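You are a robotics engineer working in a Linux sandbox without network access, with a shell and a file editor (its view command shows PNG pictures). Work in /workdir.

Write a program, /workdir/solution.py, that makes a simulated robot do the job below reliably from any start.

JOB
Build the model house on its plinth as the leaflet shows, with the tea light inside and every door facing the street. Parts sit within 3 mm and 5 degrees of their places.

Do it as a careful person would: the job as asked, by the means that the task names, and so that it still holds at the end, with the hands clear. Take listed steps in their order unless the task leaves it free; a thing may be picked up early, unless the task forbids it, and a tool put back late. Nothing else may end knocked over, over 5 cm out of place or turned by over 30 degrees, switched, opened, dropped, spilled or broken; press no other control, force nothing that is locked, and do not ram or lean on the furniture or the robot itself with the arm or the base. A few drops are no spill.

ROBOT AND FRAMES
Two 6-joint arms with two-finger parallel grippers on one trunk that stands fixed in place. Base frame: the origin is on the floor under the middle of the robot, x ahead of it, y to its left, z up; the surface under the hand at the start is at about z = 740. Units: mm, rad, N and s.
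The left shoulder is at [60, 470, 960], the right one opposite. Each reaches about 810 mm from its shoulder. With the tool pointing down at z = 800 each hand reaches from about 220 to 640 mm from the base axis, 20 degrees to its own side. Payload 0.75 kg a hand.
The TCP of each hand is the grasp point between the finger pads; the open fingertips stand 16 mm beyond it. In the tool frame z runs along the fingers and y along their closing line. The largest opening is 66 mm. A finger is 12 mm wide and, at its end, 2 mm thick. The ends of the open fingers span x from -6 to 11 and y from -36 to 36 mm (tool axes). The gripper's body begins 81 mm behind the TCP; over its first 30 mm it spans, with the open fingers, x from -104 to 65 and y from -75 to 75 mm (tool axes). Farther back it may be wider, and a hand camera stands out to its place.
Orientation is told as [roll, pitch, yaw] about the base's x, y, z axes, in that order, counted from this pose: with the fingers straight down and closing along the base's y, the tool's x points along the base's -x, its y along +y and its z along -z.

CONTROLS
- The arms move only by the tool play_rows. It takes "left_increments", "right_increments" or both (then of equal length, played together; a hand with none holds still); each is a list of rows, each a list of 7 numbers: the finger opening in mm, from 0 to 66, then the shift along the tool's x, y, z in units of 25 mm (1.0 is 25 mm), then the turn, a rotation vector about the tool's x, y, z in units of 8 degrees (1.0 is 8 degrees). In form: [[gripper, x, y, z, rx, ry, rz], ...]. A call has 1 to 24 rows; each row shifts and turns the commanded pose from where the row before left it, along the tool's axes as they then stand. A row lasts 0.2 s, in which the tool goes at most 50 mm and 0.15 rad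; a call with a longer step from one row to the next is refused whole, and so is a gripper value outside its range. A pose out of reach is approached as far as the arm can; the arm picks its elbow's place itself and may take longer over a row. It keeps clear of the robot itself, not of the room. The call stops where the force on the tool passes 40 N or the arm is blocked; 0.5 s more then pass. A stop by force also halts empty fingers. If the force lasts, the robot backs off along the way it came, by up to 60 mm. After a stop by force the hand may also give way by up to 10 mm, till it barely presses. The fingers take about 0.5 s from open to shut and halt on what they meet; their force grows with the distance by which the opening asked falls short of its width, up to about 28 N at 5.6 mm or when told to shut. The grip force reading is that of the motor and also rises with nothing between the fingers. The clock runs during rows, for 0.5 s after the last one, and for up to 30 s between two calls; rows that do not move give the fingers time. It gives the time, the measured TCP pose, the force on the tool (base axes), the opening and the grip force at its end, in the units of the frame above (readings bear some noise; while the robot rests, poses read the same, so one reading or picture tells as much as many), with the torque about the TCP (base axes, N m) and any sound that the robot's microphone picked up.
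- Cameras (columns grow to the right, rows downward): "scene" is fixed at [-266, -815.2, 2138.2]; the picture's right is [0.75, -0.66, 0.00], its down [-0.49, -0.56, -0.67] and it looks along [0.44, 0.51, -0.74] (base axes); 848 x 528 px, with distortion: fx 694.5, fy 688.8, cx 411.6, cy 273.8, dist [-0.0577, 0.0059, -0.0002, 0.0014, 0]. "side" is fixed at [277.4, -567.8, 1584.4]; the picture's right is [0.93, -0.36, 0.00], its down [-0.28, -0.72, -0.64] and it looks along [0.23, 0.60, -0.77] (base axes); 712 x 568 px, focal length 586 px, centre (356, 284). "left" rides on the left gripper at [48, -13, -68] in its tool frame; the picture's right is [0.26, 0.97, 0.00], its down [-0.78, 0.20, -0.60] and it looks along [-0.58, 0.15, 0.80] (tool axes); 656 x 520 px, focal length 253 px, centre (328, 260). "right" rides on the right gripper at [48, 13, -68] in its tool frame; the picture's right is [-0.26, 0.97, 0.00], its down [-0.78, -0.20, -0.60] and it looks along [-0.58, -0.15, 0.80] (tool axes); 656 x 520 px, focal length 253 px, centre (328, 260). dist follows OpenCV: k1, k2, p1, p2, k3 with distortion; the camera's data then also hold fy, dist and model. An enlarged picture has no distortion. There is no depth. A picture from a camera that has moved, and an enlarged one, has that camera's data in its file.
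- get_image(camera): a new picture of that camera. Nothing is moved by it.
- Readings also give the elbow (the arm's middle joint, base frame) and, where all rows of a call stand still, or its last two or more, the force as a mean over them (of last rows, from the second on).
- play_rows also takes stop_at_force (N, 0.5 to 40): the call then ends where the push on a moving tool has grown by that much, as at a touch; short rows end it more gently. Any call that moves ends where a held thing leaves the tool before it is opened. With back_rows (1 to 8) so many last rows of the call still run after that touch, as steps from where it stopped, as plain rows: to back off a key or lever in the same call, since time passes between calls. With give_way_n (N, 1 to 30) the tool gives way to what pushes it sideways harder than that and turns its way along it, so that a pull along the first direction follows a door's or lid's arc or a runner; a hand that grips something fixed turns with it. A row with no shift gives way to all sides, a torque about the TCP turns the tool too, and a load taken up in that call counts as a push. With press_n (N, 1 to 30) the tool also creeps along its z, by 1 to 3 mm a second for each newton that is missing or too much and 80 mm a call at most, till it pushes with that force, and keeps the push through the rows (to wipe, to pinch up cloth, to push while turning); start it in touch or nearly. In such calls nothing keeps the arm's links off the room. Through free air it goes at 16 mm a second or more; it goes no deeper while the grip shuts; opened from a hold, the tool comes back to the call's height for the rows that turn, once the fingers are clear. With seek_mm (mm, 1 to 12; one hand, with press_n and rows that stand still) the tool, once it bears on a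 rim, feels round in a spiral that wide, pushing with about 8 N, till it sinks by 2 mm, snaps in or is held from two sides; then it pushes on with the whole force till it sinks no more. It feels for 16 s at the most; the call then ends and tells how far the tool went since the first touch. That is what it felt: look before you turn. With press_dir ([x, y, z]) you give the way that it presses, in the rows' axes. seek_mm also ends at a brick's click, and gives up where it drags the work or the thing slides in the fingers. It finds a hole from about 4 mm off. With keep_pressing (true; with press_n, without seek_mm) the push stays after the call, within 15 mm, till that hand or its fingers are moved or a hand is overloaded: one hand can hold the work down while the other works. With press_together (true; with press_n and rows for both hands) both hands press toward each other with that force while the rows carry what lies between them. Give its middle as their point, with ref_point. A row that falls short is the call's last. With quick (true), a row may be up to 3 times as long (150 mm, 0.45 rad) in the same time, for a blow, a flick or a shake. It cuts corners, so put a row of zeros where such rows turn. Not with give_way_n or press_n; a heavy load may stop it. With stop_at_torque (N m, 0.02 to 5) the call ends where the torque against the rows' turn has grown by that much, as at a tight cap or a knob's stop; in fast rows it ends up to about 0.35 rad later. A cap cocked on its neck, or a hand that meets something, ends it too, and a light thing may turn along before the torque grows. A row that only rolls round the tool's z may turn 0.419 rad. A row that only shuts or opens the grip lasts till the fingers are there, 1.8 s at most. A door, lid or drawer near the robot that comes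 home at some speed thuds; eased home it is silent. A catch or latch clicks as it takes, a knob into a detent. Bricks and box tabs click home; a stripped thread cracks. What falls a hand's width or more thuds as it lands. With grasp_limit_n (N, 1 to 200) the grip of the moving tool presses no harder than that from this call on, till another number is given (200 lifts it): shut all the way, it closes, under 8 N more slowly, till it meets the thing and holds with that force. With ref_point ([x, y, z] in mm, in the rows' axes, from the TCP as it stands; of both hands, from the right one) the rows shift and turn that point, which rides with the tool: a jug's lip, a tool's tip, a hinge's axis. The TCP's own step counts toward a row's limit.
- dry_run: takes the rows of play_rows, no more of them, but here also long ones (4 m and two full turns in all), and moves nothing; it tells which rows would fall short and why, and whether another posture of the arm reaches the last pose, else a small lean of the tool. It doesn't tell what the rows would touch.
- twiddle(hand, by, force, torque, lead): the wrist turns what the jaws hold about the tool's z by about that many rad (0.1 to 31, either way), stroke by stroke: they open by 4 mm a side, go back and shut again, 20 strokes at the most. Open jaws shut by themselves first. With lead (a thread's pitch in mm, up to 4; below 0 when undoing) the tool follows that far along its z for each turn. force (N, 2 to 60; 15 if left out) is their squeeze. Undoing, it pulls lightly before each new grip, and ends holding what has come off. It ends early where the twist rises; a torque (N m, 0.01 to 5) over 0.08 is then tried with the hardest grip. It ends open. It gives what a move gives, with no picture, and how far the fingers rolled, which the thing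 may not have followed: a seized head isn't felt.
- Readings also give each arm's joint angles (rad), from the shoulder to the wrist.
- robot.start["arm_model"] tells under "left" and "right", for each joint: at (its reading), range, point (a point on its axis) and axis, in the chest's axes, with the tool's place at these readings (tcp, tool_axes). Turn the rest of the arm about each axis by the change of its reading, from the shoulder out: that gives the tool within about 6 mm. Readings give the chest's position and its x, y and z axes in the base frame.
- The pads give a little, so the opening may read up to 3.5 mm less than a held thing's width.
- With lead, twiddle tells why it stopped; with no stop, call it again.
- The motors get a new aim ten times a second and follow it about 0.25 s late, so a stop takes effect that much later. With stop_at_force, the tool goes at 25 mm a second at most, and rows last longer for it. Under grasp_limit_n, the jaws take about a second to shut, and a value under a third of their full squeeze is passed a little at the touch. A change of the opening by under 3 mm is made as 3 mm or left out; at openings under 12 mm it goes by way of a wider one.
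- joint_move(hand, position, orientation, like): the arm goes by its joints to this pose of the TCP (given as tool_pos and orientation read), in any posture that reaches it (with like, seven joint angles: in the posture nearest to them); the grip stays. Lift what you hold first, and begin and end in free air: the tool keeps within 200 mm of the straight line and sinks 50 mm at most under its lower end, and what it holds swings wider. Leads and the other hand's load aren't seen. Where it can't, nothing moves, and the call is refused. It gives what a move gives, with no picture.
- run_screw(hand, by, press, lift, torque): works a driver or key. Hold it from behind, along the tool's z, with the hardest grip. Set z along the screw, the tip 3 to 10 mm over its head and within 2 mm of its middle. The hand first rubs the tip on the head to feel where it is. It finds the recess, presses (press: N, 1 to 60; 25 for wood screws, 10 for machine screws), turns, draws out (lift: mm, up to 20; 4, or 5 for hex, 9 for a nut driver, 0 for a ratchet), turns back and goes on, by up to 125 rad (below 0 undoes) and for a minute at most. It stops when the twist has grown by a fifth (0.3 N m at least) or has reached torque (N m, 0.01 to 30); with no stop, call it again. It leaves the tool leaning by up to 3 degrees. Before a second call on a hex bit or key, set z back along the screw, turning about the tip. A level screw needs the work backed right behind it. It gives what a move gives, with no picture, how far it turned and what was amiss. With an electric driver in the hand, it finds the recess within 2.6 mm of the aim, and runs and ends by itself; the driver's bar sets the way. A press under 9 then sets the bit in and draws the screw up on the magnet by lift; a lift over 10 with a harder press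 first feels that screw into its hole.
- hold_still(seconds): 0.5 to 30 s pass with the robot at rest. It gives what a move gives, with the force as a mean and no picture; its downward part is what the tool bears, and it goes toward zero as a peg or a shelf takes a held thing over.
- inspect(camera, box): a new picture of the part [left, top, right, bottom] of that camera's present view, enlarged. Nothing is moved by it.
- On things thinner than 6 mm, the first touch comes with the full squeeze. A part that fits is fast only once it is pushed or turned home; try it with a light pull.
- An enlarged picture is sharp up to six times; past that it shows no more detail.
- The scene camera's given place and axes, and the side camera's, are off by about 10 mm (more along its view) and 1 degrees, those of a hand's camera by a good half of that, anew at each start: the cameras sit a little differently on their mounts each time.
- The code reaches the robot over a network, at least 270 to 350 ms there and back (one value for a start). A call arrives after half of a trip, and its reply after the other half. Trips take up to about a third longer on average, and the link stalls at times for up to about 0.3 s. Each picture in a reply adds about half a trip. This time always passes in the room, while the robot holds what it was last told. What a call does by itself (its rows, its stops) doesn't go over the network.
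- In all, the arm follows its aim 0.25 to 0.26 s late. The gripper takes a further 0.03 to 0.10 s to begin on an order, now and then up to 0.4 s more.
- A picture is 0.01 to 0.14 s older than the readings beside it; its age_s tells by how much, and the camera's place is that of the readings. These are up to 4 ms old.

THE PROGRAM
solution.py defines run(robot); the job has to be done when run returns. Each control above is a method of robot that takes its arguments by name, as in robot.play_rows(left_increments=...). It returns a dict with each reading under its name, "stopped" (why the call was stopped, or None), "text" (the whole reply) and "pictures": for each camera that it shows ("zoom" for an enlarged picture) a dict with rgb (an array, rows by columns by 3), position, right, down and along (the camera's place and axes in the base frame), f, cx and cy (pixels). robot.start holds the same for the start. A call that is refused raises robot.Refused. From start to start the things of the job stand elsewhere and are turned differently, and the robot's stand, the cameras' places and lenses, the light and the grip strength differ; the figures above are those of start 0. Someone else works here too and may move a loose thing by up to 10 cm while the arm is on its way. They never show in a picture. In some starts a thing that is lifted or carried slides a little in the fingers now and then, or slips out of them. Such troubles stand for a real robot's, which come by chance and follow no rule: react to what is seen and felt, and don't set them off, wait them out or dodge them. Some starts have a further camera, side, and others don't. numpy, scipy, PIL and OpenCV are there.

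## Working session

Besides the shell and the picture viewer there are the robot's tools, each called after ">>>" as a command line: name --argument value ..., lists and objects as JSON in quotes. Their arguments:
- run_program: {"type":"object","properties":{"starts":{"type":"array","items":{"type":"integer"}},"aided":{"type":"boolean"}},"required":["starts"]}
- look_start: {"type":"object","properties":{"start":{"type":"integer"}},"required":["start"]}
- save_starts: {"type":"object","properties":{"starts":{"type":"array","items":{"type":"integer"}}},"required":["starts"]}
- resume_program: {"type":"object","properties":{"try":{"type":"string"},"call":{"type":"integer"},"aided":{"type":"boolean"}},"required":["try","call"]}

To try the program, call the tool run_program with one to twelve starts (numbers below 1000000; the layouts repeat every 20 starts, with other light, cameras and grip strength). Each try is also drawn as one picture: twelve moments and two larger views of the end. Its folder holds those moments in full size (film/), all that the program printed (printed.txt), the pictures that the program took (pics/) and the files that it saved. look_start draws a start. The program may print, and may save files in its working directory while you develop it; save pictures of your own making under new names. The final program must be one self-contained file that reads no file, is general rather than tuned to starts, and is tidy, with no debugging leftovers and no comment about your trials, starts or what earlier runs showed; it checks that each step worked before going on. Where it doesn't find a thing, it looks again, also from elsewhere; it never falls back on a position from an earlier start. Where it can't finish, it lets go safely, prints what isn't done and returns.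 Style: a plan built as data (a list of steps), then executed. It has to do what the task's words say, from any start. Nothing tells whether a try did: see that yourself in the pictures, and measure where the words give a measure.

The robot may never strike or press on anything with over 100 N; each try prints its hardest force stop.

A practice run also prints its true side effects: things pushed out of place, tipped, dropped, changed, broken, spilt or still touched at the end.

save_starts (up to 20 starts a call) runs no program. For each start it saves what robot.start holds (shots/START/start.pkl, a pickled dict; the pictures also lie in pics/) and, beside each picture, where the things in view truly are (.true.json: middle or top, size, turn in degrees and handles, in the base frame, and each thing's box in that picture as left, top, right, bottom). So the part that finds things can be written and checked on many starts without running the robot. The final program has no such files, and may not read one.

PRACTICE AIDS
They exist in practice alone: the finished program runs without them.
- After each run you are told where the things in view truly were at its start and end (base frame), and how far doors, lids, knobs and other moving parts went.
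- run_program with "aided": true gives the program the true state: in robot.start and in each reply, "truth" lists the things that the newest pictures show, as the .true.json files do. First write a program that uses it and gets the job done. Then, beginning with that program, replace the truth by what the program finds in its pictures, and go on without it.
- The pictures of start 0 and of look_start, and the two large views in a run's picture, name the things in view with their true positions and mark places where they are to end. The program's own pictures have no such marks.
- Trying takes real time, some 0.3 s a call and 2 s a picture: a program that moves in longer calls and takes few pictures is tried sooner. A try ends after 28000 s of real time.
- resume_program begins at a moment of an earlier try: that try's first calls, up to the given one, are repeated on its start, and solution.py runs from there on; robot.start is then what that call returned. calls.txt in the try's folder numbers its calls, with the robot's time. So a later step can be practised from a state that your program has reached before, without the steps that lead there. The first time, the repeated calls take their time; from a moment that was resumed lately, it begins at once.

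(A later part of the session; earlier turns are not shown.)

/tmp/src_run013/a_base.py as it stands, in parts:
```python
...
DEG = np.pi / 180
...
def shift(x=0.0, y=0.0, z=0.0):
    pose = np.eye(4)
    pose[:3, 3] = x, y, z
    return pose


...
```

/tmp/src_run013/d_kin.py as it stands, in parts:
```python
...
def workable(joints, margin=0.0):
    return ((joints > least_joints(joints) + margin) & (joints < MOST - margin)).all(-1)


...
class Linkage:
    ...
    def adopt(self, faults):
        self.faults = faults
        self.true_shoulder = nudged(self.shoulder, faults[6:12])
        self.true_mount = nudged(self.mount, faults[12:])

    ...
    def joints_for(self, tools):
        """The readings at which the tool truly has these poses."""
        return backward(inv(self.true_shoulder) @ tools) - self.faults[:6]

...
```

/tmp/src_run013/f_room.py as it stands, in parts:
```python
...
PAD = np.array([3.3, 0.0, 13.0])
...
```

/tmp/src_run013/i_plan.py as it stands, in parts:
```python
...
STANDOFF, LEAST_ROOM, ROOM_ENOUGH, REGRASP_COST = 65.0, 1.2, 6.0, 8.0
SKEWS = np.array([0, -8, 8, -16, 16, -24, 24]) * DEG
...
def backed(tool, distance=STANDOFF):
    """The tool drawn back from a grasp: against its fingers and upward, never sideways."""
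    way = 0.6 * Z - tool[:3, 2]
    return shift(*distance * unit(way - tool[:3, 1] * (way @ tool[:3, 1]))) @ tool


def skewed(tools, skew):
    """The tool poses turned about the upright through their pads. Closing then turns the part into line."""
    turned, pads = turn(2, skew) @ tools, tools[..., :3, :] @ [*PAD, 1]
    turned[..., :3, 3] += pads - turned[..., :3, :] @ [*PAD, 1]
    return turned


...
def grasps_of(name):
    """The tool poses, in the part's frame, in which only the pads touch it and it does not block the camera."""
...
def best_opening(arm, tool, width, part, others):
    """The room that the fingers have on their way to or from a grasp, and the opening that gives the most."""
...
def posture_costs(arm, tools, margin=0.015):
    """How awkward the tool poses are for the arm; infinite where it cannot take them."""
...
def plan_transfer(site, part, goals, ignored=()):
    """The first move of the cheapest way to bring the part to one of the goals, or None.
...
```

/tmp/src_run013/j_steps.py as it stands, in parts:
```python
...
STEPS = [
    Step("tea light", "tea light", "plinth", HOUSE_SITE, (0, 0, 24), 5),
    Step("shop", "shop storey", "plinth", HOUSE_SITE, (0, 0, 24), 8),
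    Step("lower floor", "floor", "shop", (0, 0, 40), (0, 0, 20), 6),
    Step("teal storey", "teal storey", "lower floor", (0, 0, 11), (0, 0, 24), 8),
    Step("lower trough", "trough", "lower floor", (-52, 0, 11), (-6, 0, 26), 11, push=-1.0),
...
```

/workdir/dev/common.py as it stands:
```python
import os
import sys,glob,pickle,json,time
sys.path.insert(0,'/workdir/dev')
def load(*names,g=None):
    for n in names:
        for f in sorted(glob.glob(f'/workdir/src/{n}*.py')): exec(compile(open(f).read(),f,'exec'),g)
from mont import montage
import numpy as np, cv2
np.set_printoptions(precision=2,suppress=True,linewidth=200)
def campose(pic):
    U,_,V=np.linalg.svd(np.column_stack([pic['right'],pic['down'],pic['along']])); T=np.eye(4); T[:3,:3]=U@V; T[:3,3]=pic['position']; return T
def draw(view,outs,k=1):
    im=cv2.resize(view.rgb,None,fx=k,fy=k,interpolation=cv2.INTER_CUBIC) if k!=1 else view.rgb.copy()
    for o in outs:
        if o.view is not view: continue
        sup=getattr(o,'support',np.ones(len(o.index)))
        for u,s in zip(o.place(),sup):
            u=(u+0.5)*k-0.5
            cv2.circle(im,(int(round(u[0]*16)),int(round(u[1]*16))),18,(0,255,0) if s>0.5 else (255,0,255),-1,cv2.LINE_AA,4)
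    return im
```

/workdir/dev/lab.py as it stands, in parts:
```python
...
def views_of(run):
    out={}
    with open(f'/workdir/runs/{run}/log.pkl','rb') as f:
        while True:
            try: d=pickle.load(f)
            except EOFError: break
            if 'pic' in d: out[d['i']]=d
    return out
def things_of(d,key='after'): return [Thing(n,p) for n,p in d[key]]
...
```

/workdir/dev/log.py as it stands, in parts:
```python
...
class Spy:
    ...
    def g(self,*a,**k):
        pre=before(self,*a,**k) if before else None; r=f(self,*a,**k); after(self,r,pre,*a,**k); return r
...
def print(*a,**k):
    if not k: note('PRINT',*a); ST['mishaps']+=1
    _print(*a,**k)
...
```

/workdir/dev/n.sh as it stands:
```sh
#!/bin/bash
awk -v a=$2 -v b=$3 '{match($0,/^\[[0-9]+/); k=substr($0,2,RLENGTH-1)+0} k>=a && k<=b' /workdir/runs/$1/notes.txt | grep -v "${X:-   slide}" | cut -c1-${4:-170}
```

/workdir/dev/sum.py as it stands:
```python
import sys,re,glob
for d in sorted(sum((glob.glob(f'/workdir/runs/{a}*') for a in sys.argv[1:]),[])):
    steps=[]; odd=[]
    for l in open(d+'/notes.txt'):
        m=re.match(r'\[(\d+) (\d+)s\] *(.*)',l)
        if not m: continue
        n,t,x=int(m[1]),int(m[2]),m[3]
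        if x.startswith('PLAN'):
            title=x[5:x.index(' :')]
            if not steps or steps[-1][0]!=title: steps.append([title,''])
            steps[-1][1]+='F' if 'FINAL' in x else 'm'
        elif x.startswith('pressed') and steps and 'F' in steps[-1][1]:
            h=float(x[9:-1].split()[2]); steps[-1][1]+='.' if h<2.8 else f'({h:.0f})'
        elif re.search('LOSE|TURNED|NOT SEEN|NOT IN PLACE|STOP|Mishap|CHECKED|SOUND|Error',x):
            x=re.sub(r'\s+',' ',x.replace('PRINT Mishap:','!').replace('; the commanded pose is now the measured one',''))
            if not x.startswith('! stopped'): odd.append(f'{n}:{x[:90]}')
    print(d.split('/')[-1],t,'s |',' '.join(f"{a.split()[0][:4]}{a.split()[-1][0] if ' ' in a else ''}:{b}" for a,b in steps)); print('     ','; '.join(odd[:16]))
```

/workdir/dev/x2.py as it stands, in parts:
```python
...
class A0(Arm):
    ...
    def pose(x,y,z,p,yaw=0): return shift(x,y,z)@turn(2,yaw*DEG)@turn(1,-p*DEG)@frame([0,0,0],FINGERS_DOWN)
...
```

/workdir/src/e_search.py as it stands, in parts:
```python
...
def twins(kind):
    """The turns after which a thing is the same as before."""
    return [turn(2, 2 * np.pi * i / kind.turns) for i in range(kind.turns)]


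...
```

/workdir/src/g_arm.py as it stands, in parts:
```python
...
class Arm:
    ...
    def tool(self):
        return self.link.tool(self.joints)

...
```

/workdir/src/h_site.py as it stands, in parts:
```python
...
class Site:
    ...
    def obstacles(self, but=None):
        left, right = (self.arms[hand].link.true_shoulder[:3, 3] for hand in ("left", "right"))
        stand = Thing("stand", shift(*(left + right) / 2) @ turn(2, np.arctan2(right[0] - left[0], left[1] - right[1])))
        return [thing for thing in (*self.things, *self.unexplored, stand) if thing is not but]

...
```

>>> run_program --starts '[1,2,4,5,6,9,12,14]' --aided true

```text
start 1: the program ran to its end; ended at 1867 s after 677 calls; force stops 0; side effects: none; picture: runs/014_start1/film.png
truly, at the start (base frame, mm): tea light middle [522.0, 197.0, 766.0], turned 23.0 degrees; shop storey middle [667.0, 112.0, 769.0], turned 123.0 degrees; teal storey middle [595.0, 215.0, 771.0], turned -91.0 degrees; pink storey middle [568.0, 337.0, 771.0], turned 164.0 degrees; flower trough middle [451.0, 281.0, 763.0], turned 26.0 degrees; flower trough middle [440.0, 373.0, 751.0], turned 17.0 degrees; balcony floor middle [667.0, -161.0, 759.0], turned -65.0 degrees; balcony floor middle [601.0, -262.0, 760.0], turned -90.0 degrees; roof terrace middle [513.0, -350.0, 758.0], turned -90.0 degrees; stair hut middle [455.0, -183.0, 770.0], turned -94.0 degrees; water tank middle [543.0, -162.0, 769.0], turned -102.0 degrees; street lamp middle [623.0, -347.0, 811.0], turned -90.0 degrees; balcony board middle [558.0, -262.0, 752.0], turned -90.0 degrees; street plinth middle [548.0, -22.0, 757.0], turned -90.0 degrees; storey board middle [550.0, 216.0, 744.0], turned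 -91.0 degrees; checked napkin middle [573.0, -484.0, 764.0], its own corners [[555.0, -579.0, 751.0], [615.0, -478.0, 740.0], [524.0, -388.0, 740.0], [470.0, -527.0, 741.0]], 24% lying open
truly, at the end (base frame, mm): tea light middle [570.0, -23.0, 784.0], turned -79.0 degrees; shop storey middle [570.0, -22.0, 789.0], turned -90.0 degrees; teal storey middle [571.0, -21.0, 840.0], turned -90.0 degrees; pink storey middle [571.0, -21.0, 891.0], turned -90.0 degrees; flower trough middle [518.0, -22.0, 832.0], turned -90.0 degrees; flower trough middle [520.0, -21.0, 883.0], turned -89.0 degrees; balcony floor middle [558.0, -22.0, 817.0], turned -90.0 degrees; balcony floor middle [559.0, -21.0, 868.0], turned -90.0 degrees; roof terrace middle [571.0, -22.0, 917.0], turned -90.0 degrees; stair hut middle [592.0, -21.0, 940.0], turned -90.0 degrees; water tank middle [551.0, -21.0, 940.0], turned -90.0 degrees; street lamp middle [498.0, -70.0, 812.0], turned -87.0 degrees; balcony board middle [558.0, -262.0, 752.0], turned -90.0 degrees; checked napkin middle [573.0, -484.0, 764.0], its own corners [[554.0, -579.0, 751.0], [615.0, -478.0, 740.0], [524.0, -388.0, 740.0], [470.0, -527.0, 741.0]], 24% lying open; storey board middle [550.0, 216.0, 744.0], turned -91.0 degrees; orange t-shirt middle [559.0, 506.0, 772.0], its own corners (two of the hem, then the upper outer ends) [[563.0, 427.0, 741.0], [555.0, 499.0, 741.0], [657.0, 555.0, 741.0], [482.0, 451.0, 741.0]], the middle of its top edge [581.0, 590.0, 745.0], 20% lying open
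The house is built.

start 2: the program ran to its end; ended at 1721 s after 692 calls; force stops 0; side effects: none; picture: runs/014_start2/film.png
truly, at the start (base frame, mm): tea light middle [521.0, 162.0, 766.0], turned 60.0 degrees; shop storey middle [643.0, 174.0, 771.0], turned 140.0 degrees; teal storey middle [447.0, 308.0, 771.0], turned -109.0 degrees; pink storey middle [597.0, 363.0, 769.0], turned 95.0 degrees; flower trough middle [561.0, 274.0, 763.0], turned 129.0 degrees; flower trough middle [663.0, 285.0, 762.0], turned 42.0 degrees; balcony floor middle [599.0, -161.0, 760.0], turned 32.0 degrees; balcony floor middle [661.0, -286.0, 760.0], turned 91.0 degrees; roof terrace middle [513.0, -350.0, 758.0], turned -90.0 degrees; stair hut middle [470.0, -123.0, 767.0], turned -92.0 degrees; water tank middle [558.0, -271.0, 769.0], turned -62.0 degrees; street lamp middle [623.0, -347.0, 811.0], turned -90.0 degrees; storey board middle [553.0, 223.0, 744.0], turned -89.0 degrees; orange t-shirt middle [559.0, 506.0, 772.0], its own corners (two of the hem, then the upper outer ends) [[563.0, 427.0, 741.0], [555.0, 499.0, 741.0], [657.0, 555.0, 741.0], [482.0, 451.0, 741.0]], the middle of its top edge [581.0, 590.0, 745.0], 20% lying open; street plinth middle [548.0, -22.0, 757.0], turned -90.0 degrees; balcony board middle [558.0, -262.0, 752.0], turned -90.0 degrees
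truly, at the end (base frame, mm): tea light middle [570.0, -21.0, 784.0], turned -4.0 degrees; shop storey middle [570.0, -22.0, 789.0], turned -90.0 degrees; teal storey middle [571.0, -21.0, 840.0], turned -90.0 degrees; pink storey middle [571.0, -21.0, 891.0], turned -90.0 degrees; flower trough middle [519.0, -22.0, 832.0], turned 91.0 degrees; flower trough middle [519.0, -21.0, 883.0], turned 90.0 degrees; balcony floor middle [559.0, -21.0, 868.0], turned -90.0 degrees; balcony floor middle [559.0, -21.0, 817.0], turned -90.0 degrees; roof terrace middle [571.0, -20.0, 917.0], turned -90.0 degrees; stair hut middle [590.0, -20.0, 940.0], turned -90.0 degrees; water tank middle [550.0, -20.0, 940.0], turned 90.0 degrees; street lamp middle [498.0, -70.0, 813.0], turned -90.0 degrees; balcony board middle [558.0, -262.0, 752.0], turned -90.0 degrees; orange t-shirt middle [559.0, 506.0, 772.0], its own corners (two of the hem, then the upper outer ends) [[563.0, 427.0, 741.0], [555.0, 499.0, 741.0], [657.0, 555.0, 741.0], [482.0, 451.0, 741.0]], the middle of its top edge [581.0, 590.0, 745.0], 20% lying open; storey board middle [553.0, 223.0, 744.0], turned -89.0 degrees; checked napkin middle [573.0, -484.0, 764.0], its own corners [[551.0, -581.0, 757.0], [617.0, -478.0, 740.0], [524.0, -388.0, 740.0], [471.0, -526.0, 741.0]], 24% lying open
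The house is built.

start 4: the program ran to its end; ended at 1589 s after 607 calls; force stops 0; side effects: none; picture: runs/014_start4/film.png
truly, at the start (base frame, mm): tea light middle [556.0, 149.0, 766.0], turned -121.0 degrees; shop storey middle [664.0, 100.0, 768.0], turned -50.0 degrees; teal storey middle [636.0, 208.0, 771.0], turned 1.0 degrees; pink storey middle [476.0, 238.0, 771.0], turned -72.0 degrees; flower trough middle [567.0, 245.0, 763.0], turned 2.0 degrees; flower trough middle [523.0, 317.0, 763.0], turned 20.0 degrees; balcony floor middle [648.0, -182.0, 760.0], turned 135.0 degrees; balcony floor middle [654.0, -287.0, 760.0], turned 89.0 degrees; roof terrace middle [513.0, -350.0, 758.0], turned -90.0 degrees; stair hut middle [506.0, -167.0, 770.0], turned -150.0 degrees; water tank middle [488.0, -262.0, 769.0], turned -90.0 degrees; street lamp middle [623.0, -347.0, 811.0], turned -90.0 degrees; storey board middle [558.0, 218.0, 744.0], turned -90.0 degrees; street plinth middle [548.0, -22.0, 757.0], turned -90.0 degrees; balcony board middle [558.0, -262.0, 752.0], turned -90.0 degrees
truly, at the end (base frame, mm): shop storey middle [570.0, -22.0, 789.0], turned -90.0 degrees; teal storey middle [570.0, -22.0, 840.0], turned -90.0 degrees; pink storey middle [570.0, -21.0, 891.0], turned -90.0 degrees; flower trough middle [519.0, -21.0, 832.0], turned 89.0 degrees; flower trough middle [518.0, -22.0, 883.0], turned -90.0 degrees; balcony floor middle [558.0, -22.0, 817.0], turned -91.0 degrees; balcony floor middle [558.0, -22.0, 868.0], turned -90.0 degrees; roof terrace middle [570.0, -21.0, 917.0], turned -90.0 degrees; stair hut middle [590.0, -21.0, 940.0], turned -90.0 degrees; water tank middle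 [550.0, -21.0, 940.0], turned -90.0 degrees; street lamp middle [498.0, -70.0, 813.0], turned -90.0 degrees; balcony board middle [559.0, -262.0, 752.0], turned -90.0 degrees; checked napkin middle [573.0, -484.0, 764.0], its own corners [[554.0, -579.0, 752.0], [614.0, -478.0, 740.0], [524.0, -388.0, 740.0], [470.0, -527.0, 741.0]], 24% lying open; storey board middle [558.0, 218.0, 744.0], turned -90.0 degrees; orange t-shirt middle [559.0, 506.0, 772.0], its own corners (two of the hem, then the upper outer ends) [[563.0, 427.0, 741.0], [555.0, 499.0, 741.0], [657.0, 555.0, 741.0], [482.0, 451.0, 741.0]], the middle of its top edge [581.0, 590.0, 745.0], 20% lying open
The house is built.

start 5: the program ran to its end; ended at 2202 s after 659 calls; force stops 0; side effects: none; picture: runs/014_start5/film.png
truly, at the start (base frame, mm): tea light middle [696.0, 106.0, 755.0], turned -93.0 degrees; shop storey middle [567.0, 115.0, 771.0], turned 156.0 degrees; teal storey middle [603.0, 218.0, 771.0], turned -90.0 degrees; pink storey middle [631.0, 336.0, 771.0], turned -135.0 degrees; flower trough middle [520.0, 309.0, 763.0], turned -118.0 degrees; flower trough middle [463.0, 285.0, 763.0], turned -112.0 degrees; balcony floor middle [634.0, -164.0, 760.0], turned 180.0 degrees; balcony floor middle [601.0, -262.0, 760.0], turned -90.0 degrees; roof terrace middle [513.0, -350.0, 758.0], turned -90.0 degrees; stair hut middle [442.0, -179.0, 767.0], turned -115.0 degrees; water tank middle [555.0, -174.0, 769.0], turned -72.0 degrees; street lamp middle [623.0, -347.0, 811.0], turned -90.0 degrees; street plinth middle [548.0, -22.0, 757.0], turned -90.0 degrees; balcony board middle [558.0, -262.0, 752.0], turned -90.0 degrees; storey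 board middle [558.0, 218.0, 744.0], turned -90.0 degrees
truly, at the end (base frame, mm): tea light middle [571.0, -23.0, 784.0], turned -155.0 degrees; shop storey middle [570.0, -22.0, 789.0], turned -90.0 degrees; teal storey middle [570.0, -21.0, 840.0], turned -89.0 degrees; pink storey middle [570.0, -21.0, 891.0], turned -89.0 degrees; flower trough middle [519.0, -23.0, 883.0], turned 91.0 degrees; flower trough middle [518.0, -22.0, 832.0], turned 91.0 degrees; balcony floor middle [558.0, -21.0, 868.0], turned -89.0 degrees; balcony floor middle [558.0, -22.0, 817.0], turned -89.0 degrees; roof terrace middle [569.0, -22.0, 917.0], turned -89.0 degrees; stair hut middle [295.0, -7.0, 758.0], turned 87.0 degrees; water tank middle [555.0, -174.0, 769.0], turned -72.0 degrees; street lamp middle [624.0, -346.0, 811.0], turned -90.0 degrees; storey board middle [558.0, 218.0, 744.0], turned -90.0 degrees; balcony board middle [558.0, -262.0, 752.0], turned -90.0 degrees; orange t-shirt middle [559.0, 506.0, 772.0], its own corners (two of the hem, then the upper outer ends) [[563.0, 427.0, 741.0], [555.0, 499.0, 741.0], [657.0, 555.0, 741.0], [482.0, 451.0, 741.0]], the middle of its top edge [581.0, 590.0, 745.0], 20% lying open; checked napkin middle [573.0, -484.0, 764.0], its own corners [[550.0, -581.0, 758.0], [614.0, -477.0, 740.0], [523.0, -388.0, 740.0], [471.0, -526.0, 741.0]], 24% lying open
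Mishap: stopped in row 22 (right hand): the held thing left the tool; the commanded pose is now the measured one.
Mishap: no way is found to move the hut.
Mishap: no way is found to move the hut.
Mishap: no way is found to move the hut.
Mishap: no way is found to move the hut.
Mishap: no way is found to move the hut.
Mishap: no way is found to move the hut.
Mishap: no way is found to move the hut.
Mishap: no way is found to move the hut.
Mishap: no way is found to move the hut.
Mishap: no way is found to move the hut.
Mishap: no way is found to move the hut.
Mishap: no way is found to move the hut.
Mishap: no way is found to move the hut.
Not done: stair hut, water tank, street lamp.

start 6: the program ran to its end; ended at 428 s after 138 calls; force stops 0; side effects: none; picture: runs/014_start6/film.png
truly, at the start (base frame, mm): tea light middle [441.0, 286.0, 762.0], turned 80.0 degrees; shop storey middle [650.0, 109.0, 770.0], turned -8.0 degrees; teal storey middle [603.0, 218.0, 771.0], turned -90.0 degrees; pink storey middle [609.0, 347.0, 771.0], turned 162.0 degrees; flower trough middle [519.0, 231.0, 763.0], turned 158.0 degrees; flower trough middle [527.0, 334.0, 763.0], turned -134.0 degrees; balcony floor middle [589.0, -185.0, 760.0], turned -81.0 degrees; balcony floor middle [601.0, -262.0, 760.0], turned -90.0 degrees; roof terrace middle [513.0, -350.0, 758.0], turned -90.0 degrees; stair hut middle [473.0, -115.0, 766.0], turned -174.0 degrees; water tank middle [488.0, -262.0, 769.0], turned -90.0 degrees; street lamp middle [623.0, -347.0, 811.0], turned -90.0 degrees; storey board middle [558.0, 218.0, 744.0], turned -90.0 degrees; street plinth middle [548.0, -22.0, 757.0], turned -90.0 degrees
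truly, at the end (base frame, mm): tea light middle [570.0, -23.0, 784.0], turned -128.0 degrees; shop storey middle [650.0, 109.0, 770.0], turned -8.0 degrees; teal storey middle [603.0, 218.0, 771.0], turned -90.0 degrees; pink storey middle [609.0, 347.0, 771.0], turned 162.0 degrees; flower trough middle [519.0, 231.0, 763.0], turned 158.0 degrees; flower trough middle [527.0, 334.0, 763.0], turned -134.0 degrees; balcony floor middle [589.0, -185.0, 760.0], turned -81.0 degrees; balcony floor middle [601.0, -262.0, 760.0], turned -90.0 degrees; roof terrace middle [513.0, -350.0, 758.0], turned -90.0 degrees; stair hut middle [473.0, -115.0, 766.0], turned -174.0 degrees; water tank middle [488.0, -262.0, 769.0], turned -90.0 degrees; street lamp middle [623.0, -347.0, 811.0], turned -90.0 degrees; storey board middle [558.0, 218.0, 744.0], turned -90.0 degrees; orange t-shirt middle [559.0, 506.0, 772.0], its own corners (two of the hem, then the upper outer ends) [[563.0, 427.0, 741.0], [555.0, 499.0, 741.0], [657.0, 555.0, 741.0], [482.0, 451.0, 741.0]], the middle of its top edge [581.0, 590.0, 745.0], 20% lying open; balcony board middle [558.0, -262.0, 752.0], turned -90.0 degrees; checked napkin middle [573.0, -484.0, 764.0], its own corners [[555.0, -578.0, 751.0], [615.0, -478.0, 740.0], [524.0, -388.0, 740.0], [470.0, -526.0, 741.0]], 24% lying open
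Mishap: no way is found to move the shop storey.
Mishap: no way is found to move the shop storey.
Mishap: no way is found to move the shop storey.
Mishap: no way is found to move the shop storey.
Mishap: no way is found to move the shop storey.
Mishap: no way is found to move the shop storey.
Mishap: no way is found to move the shop storey.
Mishap: no way is found to move the shop storey.
Mishap: no way is found to move the shop storey.
Mishap: no way is found to move the shop storey.
Mishap: no way is found to move the shop storey.
Mishap: no way is found to move the shop storey.
Mishap: no way is found to move the shop storey.
Mishap: no way is found to move the shop storey.
Not done: shop, lower floor, teal storey, lower trough, upper floor, pink storey, upper trough, roof, stair hut, water tank, street lamp.

start 9: the program ran to its end; ended at 1701 s after 649 calls; force stops 0; side effects: none; picture: runs/014_start9/film.png
truly, at the start (base frame, mm): tea light middle [466.0, 291.0, 766.0], turned 111.0 degrees; shop storey middle [616.0, 111.0, 771.0], turned -155.0 degrees; teal storey middle [533.0, 116.0, 771.0], turned -178.0 degrees; pink storey middle [592.0, 342.0, 771.0], turned 167.0 degrees; flower trough middle [428.0, 122.0, 751.0], turned -107.0 degrees; flower trough middle [510.0, 311.0, 763.0], turned -98.0 degrees; balcony floor middle [565.0, -160.0, 759.0], turned 174.0 degrees; balcony floor middle [663.0, -274.0, 759.0], turned 76.0 degrees; roof terrace middle [511.0, -345.0, 757.0], turned -89.0 degrees; stair hut middle [483.0, -168.0, 769.0], turned -89.0 degrees; water tank middle [484.0, -258.0, 769.0], turned -89.0 degrees; street lamp middle [621.0, -341.0, 810.0], turned -89.0 degrees; storey board middle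 [556.0, 222.0, 744.0], turned -88.0 degrees; street plinth middle [548.0, -22.0, 757.0], turned -90.0 degrees
truly, at the end (base frame, mm): tea light middle [570.0, -22.0, 784.0], turned 16.0 degrees; shop storey middle [570.0, -22.0, 789.0], turned -90.0 degrees; teal storey middle [570.0, -22.0, 840.0], turned -91.0 degrees; pink storey middle [569.0, -22.0, 891.0], turned -91.0 degrees; flower trough middle [519.0, -22.0, 832.0], turned 89.0 degrees; flower trough middle [518.0, -21.0, 883.0], turned 90.0 degrees; balcony floor middle [558.0, -22.0, 817.0], turned -91.0 degrees; balcony floor middle [557.0, -22.0, 868.0], turned -91.0 degrees; roof terrace middle [569.0, -23.0, 917.0], turned -91.0 degrees; stair hut middle [588.0, -23.0, 940.0], turned -91.0 degrees; water tank middle [549.0, -23.0, 940.0], turned -91.0 degrees; street lamp middle [498.0, -70.0, 813.0], turned 0.0 degrees; balcony board middle [554.0, -257.0, 752.0], turned -89.0 degrees; checked napkin middle [572.0, -486.0, 765.0], its own corners [[546.0, -581.0, 759.0], [614.0, -477.0, 740.0], [523.0, -390.0, 740.0], [469.0, -525.0, 742.0]], 24% lying open; storey board middle [556.0, 222.0, 744.0], turned -88.0 degrees; orange t-shirt middle [559.0, 506.0, 772.0], its own corners (two of the hem, then the upper outer ends) [[563.0, 427.0, 741.0], [555.0, 499.0, 741.0], [657.0, 555.0, 741.0], [482.0, 451.0, 741.0]], the middle of its top edge [581.0, 590.0, 745.0], 20% lying open
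The house is built.

start 12: the program ran to its end; ended at 1860 s after 721 calls; force stops 0; side effects: none; picture: runs/014_start12/film.png
truly, at the start (base frame, mm): tea light middle [463.0, 222.0, 766.0], turned 105.0 degrees; shop storey middle [575.0, 131.0, 771.0], turned 165.0 degrees; teal storey middle [605.0, 330.0, 771.0], turned -14.0 degrees; pink storey middle [668.0, 133.0, 770.0], turned -21.0 degrees; flower trough middle [424.0, 123.0, 751.0], turned 68.0 degrees; flower trough middle [523.0, 284.0, 763.0], turned 138.0 degrees; balcony floor middle [595.0, -172.0, 760.0], turned -92.0 degrees; balcony floor middle [591.0, -262.0, 760.0], turned -92.0 degrees; roof terrace middle [500.0, -347.0, 758.0], turned -92.0 degrees; stair hut middle [482.0, -168.0, 770.0], turned -92.0 degrees; water tank middle [478.0, -258.0, 769.0], turned -92.0 degrees; street lamp middle [610.0, -348.0, 811.0], turned -92.0 degrees; street plinth middle [548.0, -22.0, 757.0], turned -90.0 degrees; balcony board middle [548.0, -261.0, 752.0], turned -92.0 degrees; storey board middle [558.0, 218.0, 744.0], turned -90.0 degrees
truly, at the end (base frame, mm): tea light middle [570.0, -22.0, 784.0], turned 29.0 degrees; shop storey middle [570.0, -22.0, 789.0], turned -90.0 degrees; teal storey middle [570.0, -22.0, 840.0], turned -90.0 degrees; pink storey middle [569.0, -22.0, 891.0], turned -90.0 degrees; flower trough middle [518.0, -22.0, 832.0], turned -90.0 degrees; flower trough middle [518.0, -23.0, 883.0], turned 90.0 degrees; balcony floor middle [558.0, -21.0, 817.0], turned -90.0 degrees; balcony floor middle [557.0, -22.0, 868.0], turned -90.0 degrees; roof terrace middle [569.0, -22.0, 917.0], turned -90.0 degrees; stair hut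 middle [589.0, -22.0, 940.0], turned -91.0 degrees; water tank middle [549.0, -22.0, 940.0], turned -90.0 degrees; street lamp middle [498.0, -70.0, 813.0], turned 0.0 degrees; balcony board middle [549.0, -259.0, 752.0], turned -92.0 degrees; storey board middle [558.0, 218.0, 744.0], turned -90.0 degrees; orange t-shirt middle [559.0, 506.0, 772.0], its own corners (two of the hem, then the upper outer ends) [[563.0, 427.0, 741.0], [555.0, 499.0, 741.0], [657.0, 555.0, 741.0], [482.0, 451.0, 741.0]], the middle of its top edge [581.0, 590.0, 745.0], 20% lying open; checked napkin middle [573.0, -483.0, 764.0], its own corners [[555.0, -579.0, 750.0], [615.0, -478.0, 740.0], [524.0, -387.0, 740.0], [470.0, -526.0, 741.0]], 24% lying open
The house is built.

start 14: the program ran to its end; ended at 1940 s after 739 calls; force stops 0; side effects: none; picture: runs/014_start14/film.png
truly, at the start (base frame, mm): tea light middle [491.0, 120.0, 766.0], turned -123.0 degrees; shop storey middle [600.0, 105.0, 771.0], turned 120.0 degrees; teal storey middle [545.0, 219.0, 771.0], turned 15.0 degrees; pink storey middle [553.0, 348.0, 771.0], turned -26.0 degrees; flower trough middle [424.0, 268.0, 751.0], turned 61.0 degrees; flower trough middle [446.0, 144.0, 763.0], turned -97.0 degrees; balcony floor middle [639.0, -162.0, 760.0], turned 53.0 degrees; balcony floor middle [601.0, -262.0, 760.0], turned -90.0 degrees; roof terrace middle [513.0, -350.0, 758.0], turned -90.0 degrees; stair hut middle [486.0, -121.0, 767.0], turned 166.0 degrees; water tank middle [476.0, -212.0, 769.0], turned 148.0 degrees; street lamp middle [623.0, -347.0, 811.0], turned -90.0 degrees; storey board middle [557.0, 221.0, 744.0], turned -95.0 degrees; street plinth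 middle [548.0, -22.0, 757.0], turned -90.0 degrees; balcony board middle [558.0, -262.0, 752.0], turned -90.0 degrees; orange t-shirt middle [559.0, 506.0, 772.0], its own corners (two of the hem, then the upper outer ends) [[563.0, 427.0, 741.0], [555.0, 499.0, 741.0], [657.0, 555.0, 741.0], [482.0, 451.0, 741.0]], the middle of its top edge [581.0, 590.0, 745.0], 20% lying open
truly, at the end (base frame, mm): tea light middle [570.0, -22.0, 784.0], turned 177.0 degrees; shop storey middle [570.0, -22.0, 789.0], turned -90.0 degrees; teal storey middle [571.0, -22.0, 840.0], turned -90.0 degrees; pink storey middle [571.0, -22.0, 891.0], turned -90.0 degrees; flower trough middle [520.0, -23.0, 883.0], turned -89.0 degrees; flower trough middle [519.0, -22.0, 832.0], turned -90.0 degrees; balcony floor middle [559.0, -22.0, 868.0], turned -90.0 degrees; balcony floor middle [559.0, -22.0, 817.0], turned -90.0 degrees; roof terrace middle [571.0, -21.0, 917.0], turned -90.0 degrees; stair hut middle [590.0, -21.0, 940.0], turned -90.0 degrees; water tank middle [550.0, -21.0, 940.0], turned 90.0 degrees; street lamp middle [498.0, -70.0, 813.0], turned -90.0 degrees; balcony board middle [558.0, -262.0, 752.0], turned -90.0 degrees; checked napkin middle [573.0, -484.0, 764.0], its own corners [[551.0, -582.0, 758.0], [614.0, -478.0, 740.0], [524.0, -388.0, 740.0], [470.0, -526.0, 741.0]], 24% lying open; storey board middle [557.0, 221.0, 744.0], turned -95.0 degrees; orange t-shirt middle [559.0, 506.0, 772.0], its own corners (two of the hem, then the upper outer ends) [[563.0, 427.0, 741.0], [555.0, 499.0, 741.0], [657.0, 555.0, 741.0], [482.0, 451.0, 741.0]], the middle of its top edge [581.0, 590.0, 745.0], 20% lying open
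Mishap: the floor sits badly in the hand.
Mishap: the floor is not found.
Mishap: the trough sits badly in the hand.
Mishap: the tank sits badly in the hand.
The house is built.
```

```bash
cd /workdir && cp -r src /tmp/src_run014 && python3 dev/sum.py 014
```

```text
014_start1 1867 s | teal:FF. shop:mmmF. lowef:F. teals:mF. lowet:mF. uppef:F. pinks:mF. uppet:mF. roof:F(6)(6)(5)(6)(7). staih:F. watet:F. strel:F.
      50:LOSE tea light [522. 197.8 767.5] y-16 t1 view20; 96:LOSE hut [ 455.3 -182.9 770.4] y-4 t1 view36; 108:LOSE hut [ 455.2 -182.9 769.5] y-4 t2 view41; 676:CHECKED house, open: [] view173
014_start12 1860 s | teal:FF. shop:mF(8).m.F(8). lowef:F. teals:mF. lowet:F. uppef:F. pinks:mF. uppet:F. roof:F(6)(6)(6)(7)(7)(7)(7). staih:F. watet:F. strel:F.
      52:LOSE tea light [463. 222.7 768.1] y160 t0 view20; 165:TURNED [-0. -0. 0.] [ 0.4 0.4 -180. ] 2.1994105399779893; 165:NOT IN PLACE shop [-0.2 0.5 -0.6] [ -0.2 -0.2 179.9]; 171:CHECKED house, open: ['shop'] view49; 238:TURNED [-0.4 -0.1 -0. ] [-0.1 0.6 0.1] 1.1848962170586377; 720:CHECKED house, open: [] view171
014_start14 1940 s | teal:mF(4). shop:mF. lowef:F. teals:mF. lowet:F. uppef:mmF. pinks:F. uppet:F.F. roof:F(7). staih:mF. watet:F.F(8). strel:F(14).
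      50:LOSE tea light [490.9 120.4 767.9] y-2 t1 view20; 319:! the floor sits badly in the hand.; 336:view89 floor NOT SEEN; 336:LOSE floor [334.8 -4.7 797.5] y-177 t64 view89; 336:! the floor is not found.; 450:! the trough sits badly in the hand.; 611:! the tank sits badly in the hand.; 726:CHECKED house, open: ['lower trough'] view180; 738:CHECKED house, open: [] view184
014_start2 1721 s | teal:F. shop:mF(6)(7)(7). lowef:mF. teals:mF. lowet:F. uppef:mF. pinks:mF. uppet:mF. roof:F. staih:F. watet:mF. strel:F(14).
      498:TURNED [-0. 0.1 -0. ] [ 0. 0. -0.] 1.1268785012532132; 536:TURNED [-0.1 -0. -0.1] [ 0.6 0.9 -180. ] 1.1088288892710203; 691:CHECKED house, open: [] view165
014_start4 1589 s | teal:F. shop:F. lowef:mF. teals:mF. lowet:F. uppef:mmmF. pinks:F. uppet:mF. roof:F. staih:mF. watet:F. strel:F.
      80:TURNED [-0.1 -0. 0.1] [ -20.6 19.5 -177.7] 1.4288928487582717; 276:LOSE hut [ 506.4 -166.5 769.4] y-60 t1 view77; 287:LOSE hut [ 505.9 -166.7 770.1] y-60 t0 view82; 606:CHECKED house, open: [] view161
014_start5 2202 s | teal:mmmF. shop:mF(7). lowef:F. teals:mF. lowet:mF. uppef:mF. pinks:mF. uppet:mF. roof:F. staih:m
      52:TURNED [-0. 0. 0.] [ 0.4 -0.9 -180. ] 1.071778246660326; 185:TURNED [-0.2 -0.1 -0.1] [-0.1 0.5 0.1] 1.1946795880209258; 515:TURNED [-0. 0.1 -0.1] [ -2.3 -0.7 -179.9] 1.068644868899475; 573:STOP stopped in row 22 (right hand): the held thing left the tool {'right': ([1.166, 0.754; 586:! no way is found to move the hut.; 592:! no way is found to move the hut.; 598:! no way is found to move the hut.; 604:! no way is found to move the hut.; 610:! no way is found to move the hut.; 616:! no way is found to move the hut.; 622:! no way is found to move the hut.; 628:! no way is found to move the hut.; 634:! no way is found to move the hut.; 640:!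 no way is found to move the hut.; 646:! no way is found to move the hut.; 652:! no way is found to move the hut.
014_start6 428 s | teal:F.
      85:! no way is found to move the shop storey.; 89:! no way is found to move the shop storey.; 93:! no way is found to move the shop storey.; 97:! no way is found to move the shop storey.; 101:! no way is found to move the shop storey.; 105:! no way is found to move the shop storey.; 109:! no way is found to move the shop storey.; 113:! no way is found to move the shop storey.; 117:! no way is found to move the shop storey.; 121:! no way is found to move the shop storey.; 125:! no way is found to move the shop storey.; 129:! no way is found to move the shop storey.; 133:! no way is found to move the shop storey.; 137:! no way is found to move the shop storey.
014_start9 1701 s | teal:F(6)(6)(6). shop:mF. lowef:mmF. teals:F. lowet:F. uppef:mF. pinks:mF. uppet:mF. roof:F. staih:F. watet:F. strel:F(13)(14)(14).
      179:LOSE tank [ 484.6 -257.7 768.2] y1 t0 view48; 648:CHECKED house, open: [] view162
```

```bash
cd /workdir && dev/n.sh 014_start6 0 95 200; cat dev/v2.py dev/p1.py
```

```text
[15 53s] cal right [0.8 0.4 0.5 0.3 0.2]
[37 120s] cal left [2.  0.3 0.8 0.4 0.4]
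[44 138s]   found holder [ 622.8 -346.7  756.1] y1 t0 0.97/0.68
[44 138s]   found roof [ 513.2 -350.1  757.9] y-180 t0 1.04/0.73
[44 138s]   found hut [ 472.8 -114.9  765.3] y-84 t19 0.89/0.77
[44 138s]   found lamp [ 623.1 -346.7  811.1] y1 t0 0.73/0.73
[44 138s]   found pink storey [609.7 349.2 768.6] y-108 t1 0.96/0.62
[44 138s]   found shop storey [651.6 109.5 764.8] y83 t9 0.95/0.59
[44 138s]   found teal storey [604.7 218.8 768.1] y0 t0 0.80/0.64
[44 138s]   found floor [ 589.1 -184.9  759.8] y9 t0 0.79/0.62
[44 138s]   found tea light [439.8 288.1 759.9] y-3 t23 0.75/0.64
[44 138s]   found floor [ 601.2 -262.1  759.7] y0 t0 0.79/0.61
[44 138s]   found tank [ 488.1 -262.   768.8] y180 t1 0.61/0.68
[44 138s]   found trough [519.3 231.9 761.7] y68 t2 0.57/0.62
[44 138s]   found trough [527.  336.  761.2] y-44 t1 0.53/0.59
[44 138s]   found board [ 558.  -261.9  743.5] y-180 t0 0.92/0.71
[44 138s]   found board [557.9 219.8 741.7] y-180 t1 0.94/0.57
[49 186s]  view18 tea light 0.62/0.82 moved [-0.3 -1.8  3.1] [-0.9 -0.8 -0.4]
[49 186s] PLAN tea light : tea light [439.1 286.7 762.9] y-3 t24 left w29.5 at [ 0.   0.  13.5] 26v 50v skew 0 cost 19 FINAL
[53 196s]  view21 tea light 0.33/0.81 moved [1.3 0.3 0.3] [0.1 1.  0.1]
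[57 205s]   fingers 0 -> 27.9
[59 207s]  view22 hand tea light 0.52/0.79 slid [-1.8 -0.2  0.8] [ 0.1  2.1 -0.1]
[63 220s]  view23 hand tea light 0.91/0.76 slid [-0.1 -0.1 -0.5] [ 0.2 -1.  -0.2]
[63 220s]   support [0. 0. 0.] [0. 0. 0.] reckoned [1.6 1.2 0.8] [ 0.2 -0.5  0.4]
[69 230s]   pressed [-0.  -0.7  0.3]
[74 238s]   fingers 36.5 -> 36.0
[80 261s]  view25 tea light 0.81/0.81 moved [-2.7 -2.  -1.2] [-0.3 -0.3  0. ]
[80 261s]  IN PLACE tea light [-0.8 -1.   0.8] [-0.5 -0.5 -0. ]
[85 283s]  view27 shop storey 0.82/0.85 moved [-1.2  0.4  3.7] [-0.2  0.5 -0.5]
[85 283s] PRINT Mishap: no way is found to move the shop storey.
[89 295s]  view29 shop storey 0.82/0.85 moved [-0.1  0.   0.1] [-0.  0. -0.]
[89 295s] PRINT Mishap: no way is found to move the shop storey.
[93 305s]  view31 shop storey 0.81/0.85 moved [ 0.   0.1 -0.1] [0. 0. 0.]
[93 305s] PRINT Mishap: no way is found to move the shop storey.
from lab import *
import sys
# usage: run:i,i,i ... ; env K=before|after|none
ims=[]; key=os.environ.get('K','after')
for a in sys.argv[1:]:
    run,idx=a.split(':'); V=views_of(run)
    for i in idx.split(','):
        d=V[int(i)]; v=unpack(d)
        if key=='after': v.pose=d['pose_after']
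        im=v.rgb.copy() if key=='none' else overlay(v,things_of(d,key))
        im=np.ascontiguousarray(im); cv2.putText(im,f'{run[-7:]} {i}',(4,18),0,0.6,(255,255,0),2); ims.append(im)
n=int(os.environ.get('N',3)); w=int(os.environ.get('W',520)); h=w*520//656
ims=[cv2.resize(i,(w,h),interpolation=cv2.INTER_AREA) for i in ims]
while len(ims)%n: ims.append(ims[0]*0)
cv2.imwrite('/tmp/m.png',np.vstack([np.hstack(ims[i:i+n]) for i in range(0,len(ims),n)])[...,::-1])
from lab import *
st=pickle.load(open('shots/0/start.pkl','rb'))
class R: start=st
def scene(s):
    T=truth(s); site=Site({h:Arm(R,h) for h in('right','left')}); site.unexplored=[]; site.plinth=Thing('plinth',PL)
    site.fixtures=[site.plinth,Thing('surround',PL)]+[t for t in T if t.name in('board','holder')]; site.parts=[t for t in T if t.kind.pinches]
    for t in site.parts:
        if t.tilt>60: t.pose=shift(*t.centre)@turn(2,heading(t.pose))@turn(1,np.pi/2)@shift(*-t.shape.middle)
        elif t.tilt>3:
            b=min([x for x in T if x.name=='board'],key=lambda b:abs(b.middle[1]-t.middle[1])); d=(t.middle-b.middle)/[105,130,1e9]; o=np.eye(3)[np.abs(d).argmax()]*np.sign(d[np.abs(d).argmax()])
            t.pose=shift(*t.middle)@nudged(np.eye(4),np.r_[0,0,0,np.cross(Z,o)*t.tilt*DEG])@shift(*-t.middle)@t.pose
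    import os
    if os.path.exists(f'dev/scene{s}.pkl'): site.parts=[Thing(*x) for x in pickle.load(open(f'dev/scene{s}.pkl','rb'))]
    return site
if __name__=='__main__':
  for s in map(int,sys.argv[1:]):
    site=scene(s); built={'plinth':site.plinth}; out=[]; t0=time.time()
    for step in STEPS:
        goal=built[step.on].pose@shift(*step.seat); loose=[t for t in site.parts if t.name==step.part and t not in built.values()]
        if not loose: out.append(step.part+':absent'); t=Thing(step.part,goal); site.parts.append(t); built[step.title]=t; continue
        P=[(plan_transfer(site,t,[goal@w for w in twins(t.kind)]),t) for t in loose]; tr,t=min(P,key=lambda p:p[0].cost if p[0] else 1e9); txt=step.part[:4]+(f'{tr.cost:.0f}' if tr else '')
        while tr:
            a,b=t.pose@tr.grasp.tool,tr.pose@tr.grasp.tool; f=lambda T:f"{np.degrees(np.arccos(-T[2,2])):.0f}{'^' if T[2,0]>0 else 'v'}"
            txt+=f' {tr.arm.hand[0].upper()}{tr.grasp.width:.0f}:{f(a)}'+(f'~{tr.skew/DEG:.0f}' if tr.skew else '')+(f'>{f(b)}' if f(a)!=f(b) else ''); t.pose=tr.pose
            if tr.final: break
            tr=plan_transfer(site,t,[goal@w for w in twins(t.kind)])
        else: txt+=' NONE'
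        t.pose=goal; built[step.title]=t; out.append(txt)
    print(s,f'{time.time()-t0:.0f}s',' | '.join(out),flush=True)
```

```bash
cd /workdir && dev/n.sh 014_start5 555 600 220
```

```text
[555 1416s]  view138 roof 1.10/0.82 moved [-1.3  1.  -2.8] [-0.1  0.2  1.6]
[555 1416s]  IN PLACE roof [-0.3  0.8 -1. ] [ 0.3 -0.1  1.1]
[561 1443s]  view140 hut 0.82/0.81 moved [-0.4  0.5 -0.7] [1.3 1.4 0.5]
[561 1443s] PLAN stair hut : hut [ 442.2 -178.6  767. ] y-25 t15 right w47 at [-8.  0. 21.] 54v 50^ skew 0 cost 32 [ 368.7 -145.5  759.6]
[566 1457s]  view143 hut 0.62/0.81 moved [-1.  -0.1  0.8] [-0.3 -0.  -0.2]
[570 1466s]   fingers 0 -> 47.0
[572 1468s]  view144 hand hut 0.30/0.82 slid [-1.8  0.7  1.3] [-0.5 -0.1  0.8]
[573 1476s] STOP stopped in row 22 (right hand): the held thing left the tool; the commanded pose is now the measured one {'right': ([1.166, 0.754, 0.0, 1.244, -0.761, 1.539, -0.513], [2.5, 6.4, -0.1])} _elbow: [158.1, -
[573 1476s] PRINT Mishap: stopped in row 22 (right hand): the held thing left the tool; the commanded pose is now the measured one.
[574 1477s]   fingers 53 -> 52.5
[581 1493s]   found hut [294.4  -7.4 757.5] y-180 t147 0.94/0.55
[586 1513s]  view149 hut 0.89/0.79 moved [-0.2  0.4  0.7] [-0.9 -2.  -0.3]
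[586 1513s] PRINT Mishap: no way is found to move the hut.
[592 1568s]  view151 hut 0.87/0.78 moved [-0.2 -0.1  0.3] [ 0.   0.1 -0. ]
[592 1568s] PRINT Mishap: no way is found to move the hut.
[598 1622s]  view153 hut 0.92/0.76 moved [ 0.1  0.1 -0.2] [-0.  -0.2  0. ]
[598 1622s] PRINT Mishap: no way is found to move the hut.
```

```bash
cd /workdir && cat > dev/p3.py <<'EOF'
from lab import *
st=pickle.load(open('shots/0/start.pkl','rb'))
class R: start=st
def scene_at(run,i):
    V=views_of(run); d=V[i]; site=Site({h:Arm(R,h) for h in('right','left')}); site.unexplored=[]
    for h in site.arms:
        e=[x for j,x in V.items() if x['hand']==h and j<=i][-1]; site.arms[h].link.adopt(e['faults'])
    T=things_of(d); site.plinth=T[0]; site.fixtures=[t for t in T if not t.kind.pinches]; site.parts=[t for t in T if t.kind.pinches]
    places={'plinth':site.plinth.pose}
    for s in STEPS: places[s.title]=places[s.on]@shift(*s.seat)
    return site,places
f=lambda T:f"{np.degrees(np.arccos(-T[2,2])):.0f}{'^' if T[2,0]>0 else 'v'}"
def starts(site,part):
    G=grasps_of(part.name); others=site.obstacles(but=part); out=[]
    for arm in site.arms.values():
        for sk in SKEWS:
            tools=skewed(part.pose@np.array([g.tool for g in G]),sk); c=posture_costs(arm,tools); ok=np.flatnonzero(np.isfinite(c)); good=[]
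            for i in ok:
                w=workable(arm.link.joints_for(np.array([backed(tools[i]),shift(z=40)@tools[i]]))).all()
                r=best_opening(arm,tools[i],G[i].width,part,others)[0]
                good.append((round(r,1),bool(w),G[i].width,tuple((G[i].tool@[*PAD,1])[:3].round()),f(tools[i])))
            good.sort(reverse=True); print(arm.hand,round(sk/DEG),len(ok),sum(g[0]>=LEAST_ROOM and g[1] for g in good),[tuple(map(str,g)) and f"{g[0]} {g[1]} w{g[2]} {[int(x) for x in g[3]]} {g[4]}" for g in good[:3]])
if __name__=='__main__':
    site,places=scene_at(sys.argv[1],int(sys.argv[2])); step=[s for s in STEPS if s.title==sys.argv[3]][0]
    part=[p for p in site.parts if p.name==step.part][-1]; goals=[places[step.title]@t for t in twins(part.kind)]
    t0=time.time(); tr=plan_transfer(site,part,goals); print(tr and (tr.arm.hand,tr.cost,tr.final),time.time()-t0)
    starts(site,part)
EOF
python3 dev/p3.py 014_start5 149 "stair hut"; python3 dev/p3.py 014_start6 27 shop; python3 dev/v2.py 014_start5:148,149 014_start6:26,27; 
```

```text
None 15.650134563446045
right 0 97 23 ['6.0 True w47 [8, 0, 21] 5v', '6.0 True w47 [8, 0, 21] 5v', '6.0 True w47 [8, 0, 21] 5^']
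right -8 105 29 ['6.0 True w47 [8, 0, 21] 5v', '6.0 True w47 [8, 0, 21] 5v', '6.0 True w47 [8, 0, 21] 5^']
right 8 88 20 ['6.0 True w47 [8, 0, 21] 5v', '6.0 True w47 [8, 0, 21] 5v', '6.0 True w47 [8, 0, 21] 5^']
right -16 106 36 ['6.0 True w47 [8, 0, 21] 5v', '6.0 True w47 [8, 0, 21] 5v', '6.0 True w47 [8, 0, 21] 5^']
right 16 78 17 ['6.0 True w47 [8, 0, 21] 5v', '6.0 True w47 [8, 0, 21] 5v', '6.0 True w47 [8, 0, 21] 5^']
right -24 106 41 ['4.6 True w47 [8, 0, 21] 5^', '4.4 True w47 [8, 0, 21] 5v', '4.4 True w47 [8, 0, 21] 55v']
right 24 80 19 ['4.6 True w47 [8, 0, 21] 5^', '4.4 True w47 [8, 0, 21] 5v', '4.4 True w47 [8, 0, 21] 15v']
left 0 86 19 ['6.0 True w47 [8, 0, 21] 5v', '6.0 True w47 [8, 0, 21] 5v', '6.0 True w47 [8, 0, 21] 5^']
left -8 78 18 ['6.0 True w47 [8, 0, 21] 5v', '6.0 True w47 [8, 0, 21] 5v', '6.0 True w47 [8, 0, 21] 5^']
left 8 88 23 ['6.0 True w47 [8, 0, 21] 5v', '6.0 True w47 [8, 0, 21] 5v', '6.0 True w47 [8, 0, 21] 5^']
left -16 77 14 ['6.0 True w47 [8, 0, 21] 5v', '6.0 True w47 [8, 0, 21] 5v', '6.0 True w47 [8, 0, 21] 5^']
left 16 97 28 ['6.0 True w47 [8, 0, 21] 5v', '6.0 True w47 [8, 0, 21] 5v', '6.0 True w47 [8, 0, 21] 5^']
left -24 82 13 ['4.6 True w47 [8, 0, 21] 5^', '4.4 True w47 [8, 0, 21] 5v', '4.4 True w47 [0, 0, 21] 5v']
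left 24 101 38 ['4.6 True w47 [8, 0, 21] 5^', '4.4 True w47 [8, 0, 21] 5v', '4.4 True w47 [8, 0, 21] 15v']
None 3.22690749168396
right 0 0 0 []
right -8 0 0 []
right 8 0 0 []
right -16 0 0 []
right 16 0 0 []
right -24 0 0 []
right 24 0 0 []
left 0 0 0 []
left -8 1 0 ['1.0 True w3.5 [38, -12, 39] 42v']
left 8 0 0 []
left -16 1 0 ['-0.9 True w3.5 [38, -12, 39] 42v']
left 16 0 0 []
left -24 1 0 ['-1.3 True w3.5 [38, -12, 39] 42v']
left 24 0 0 []
```

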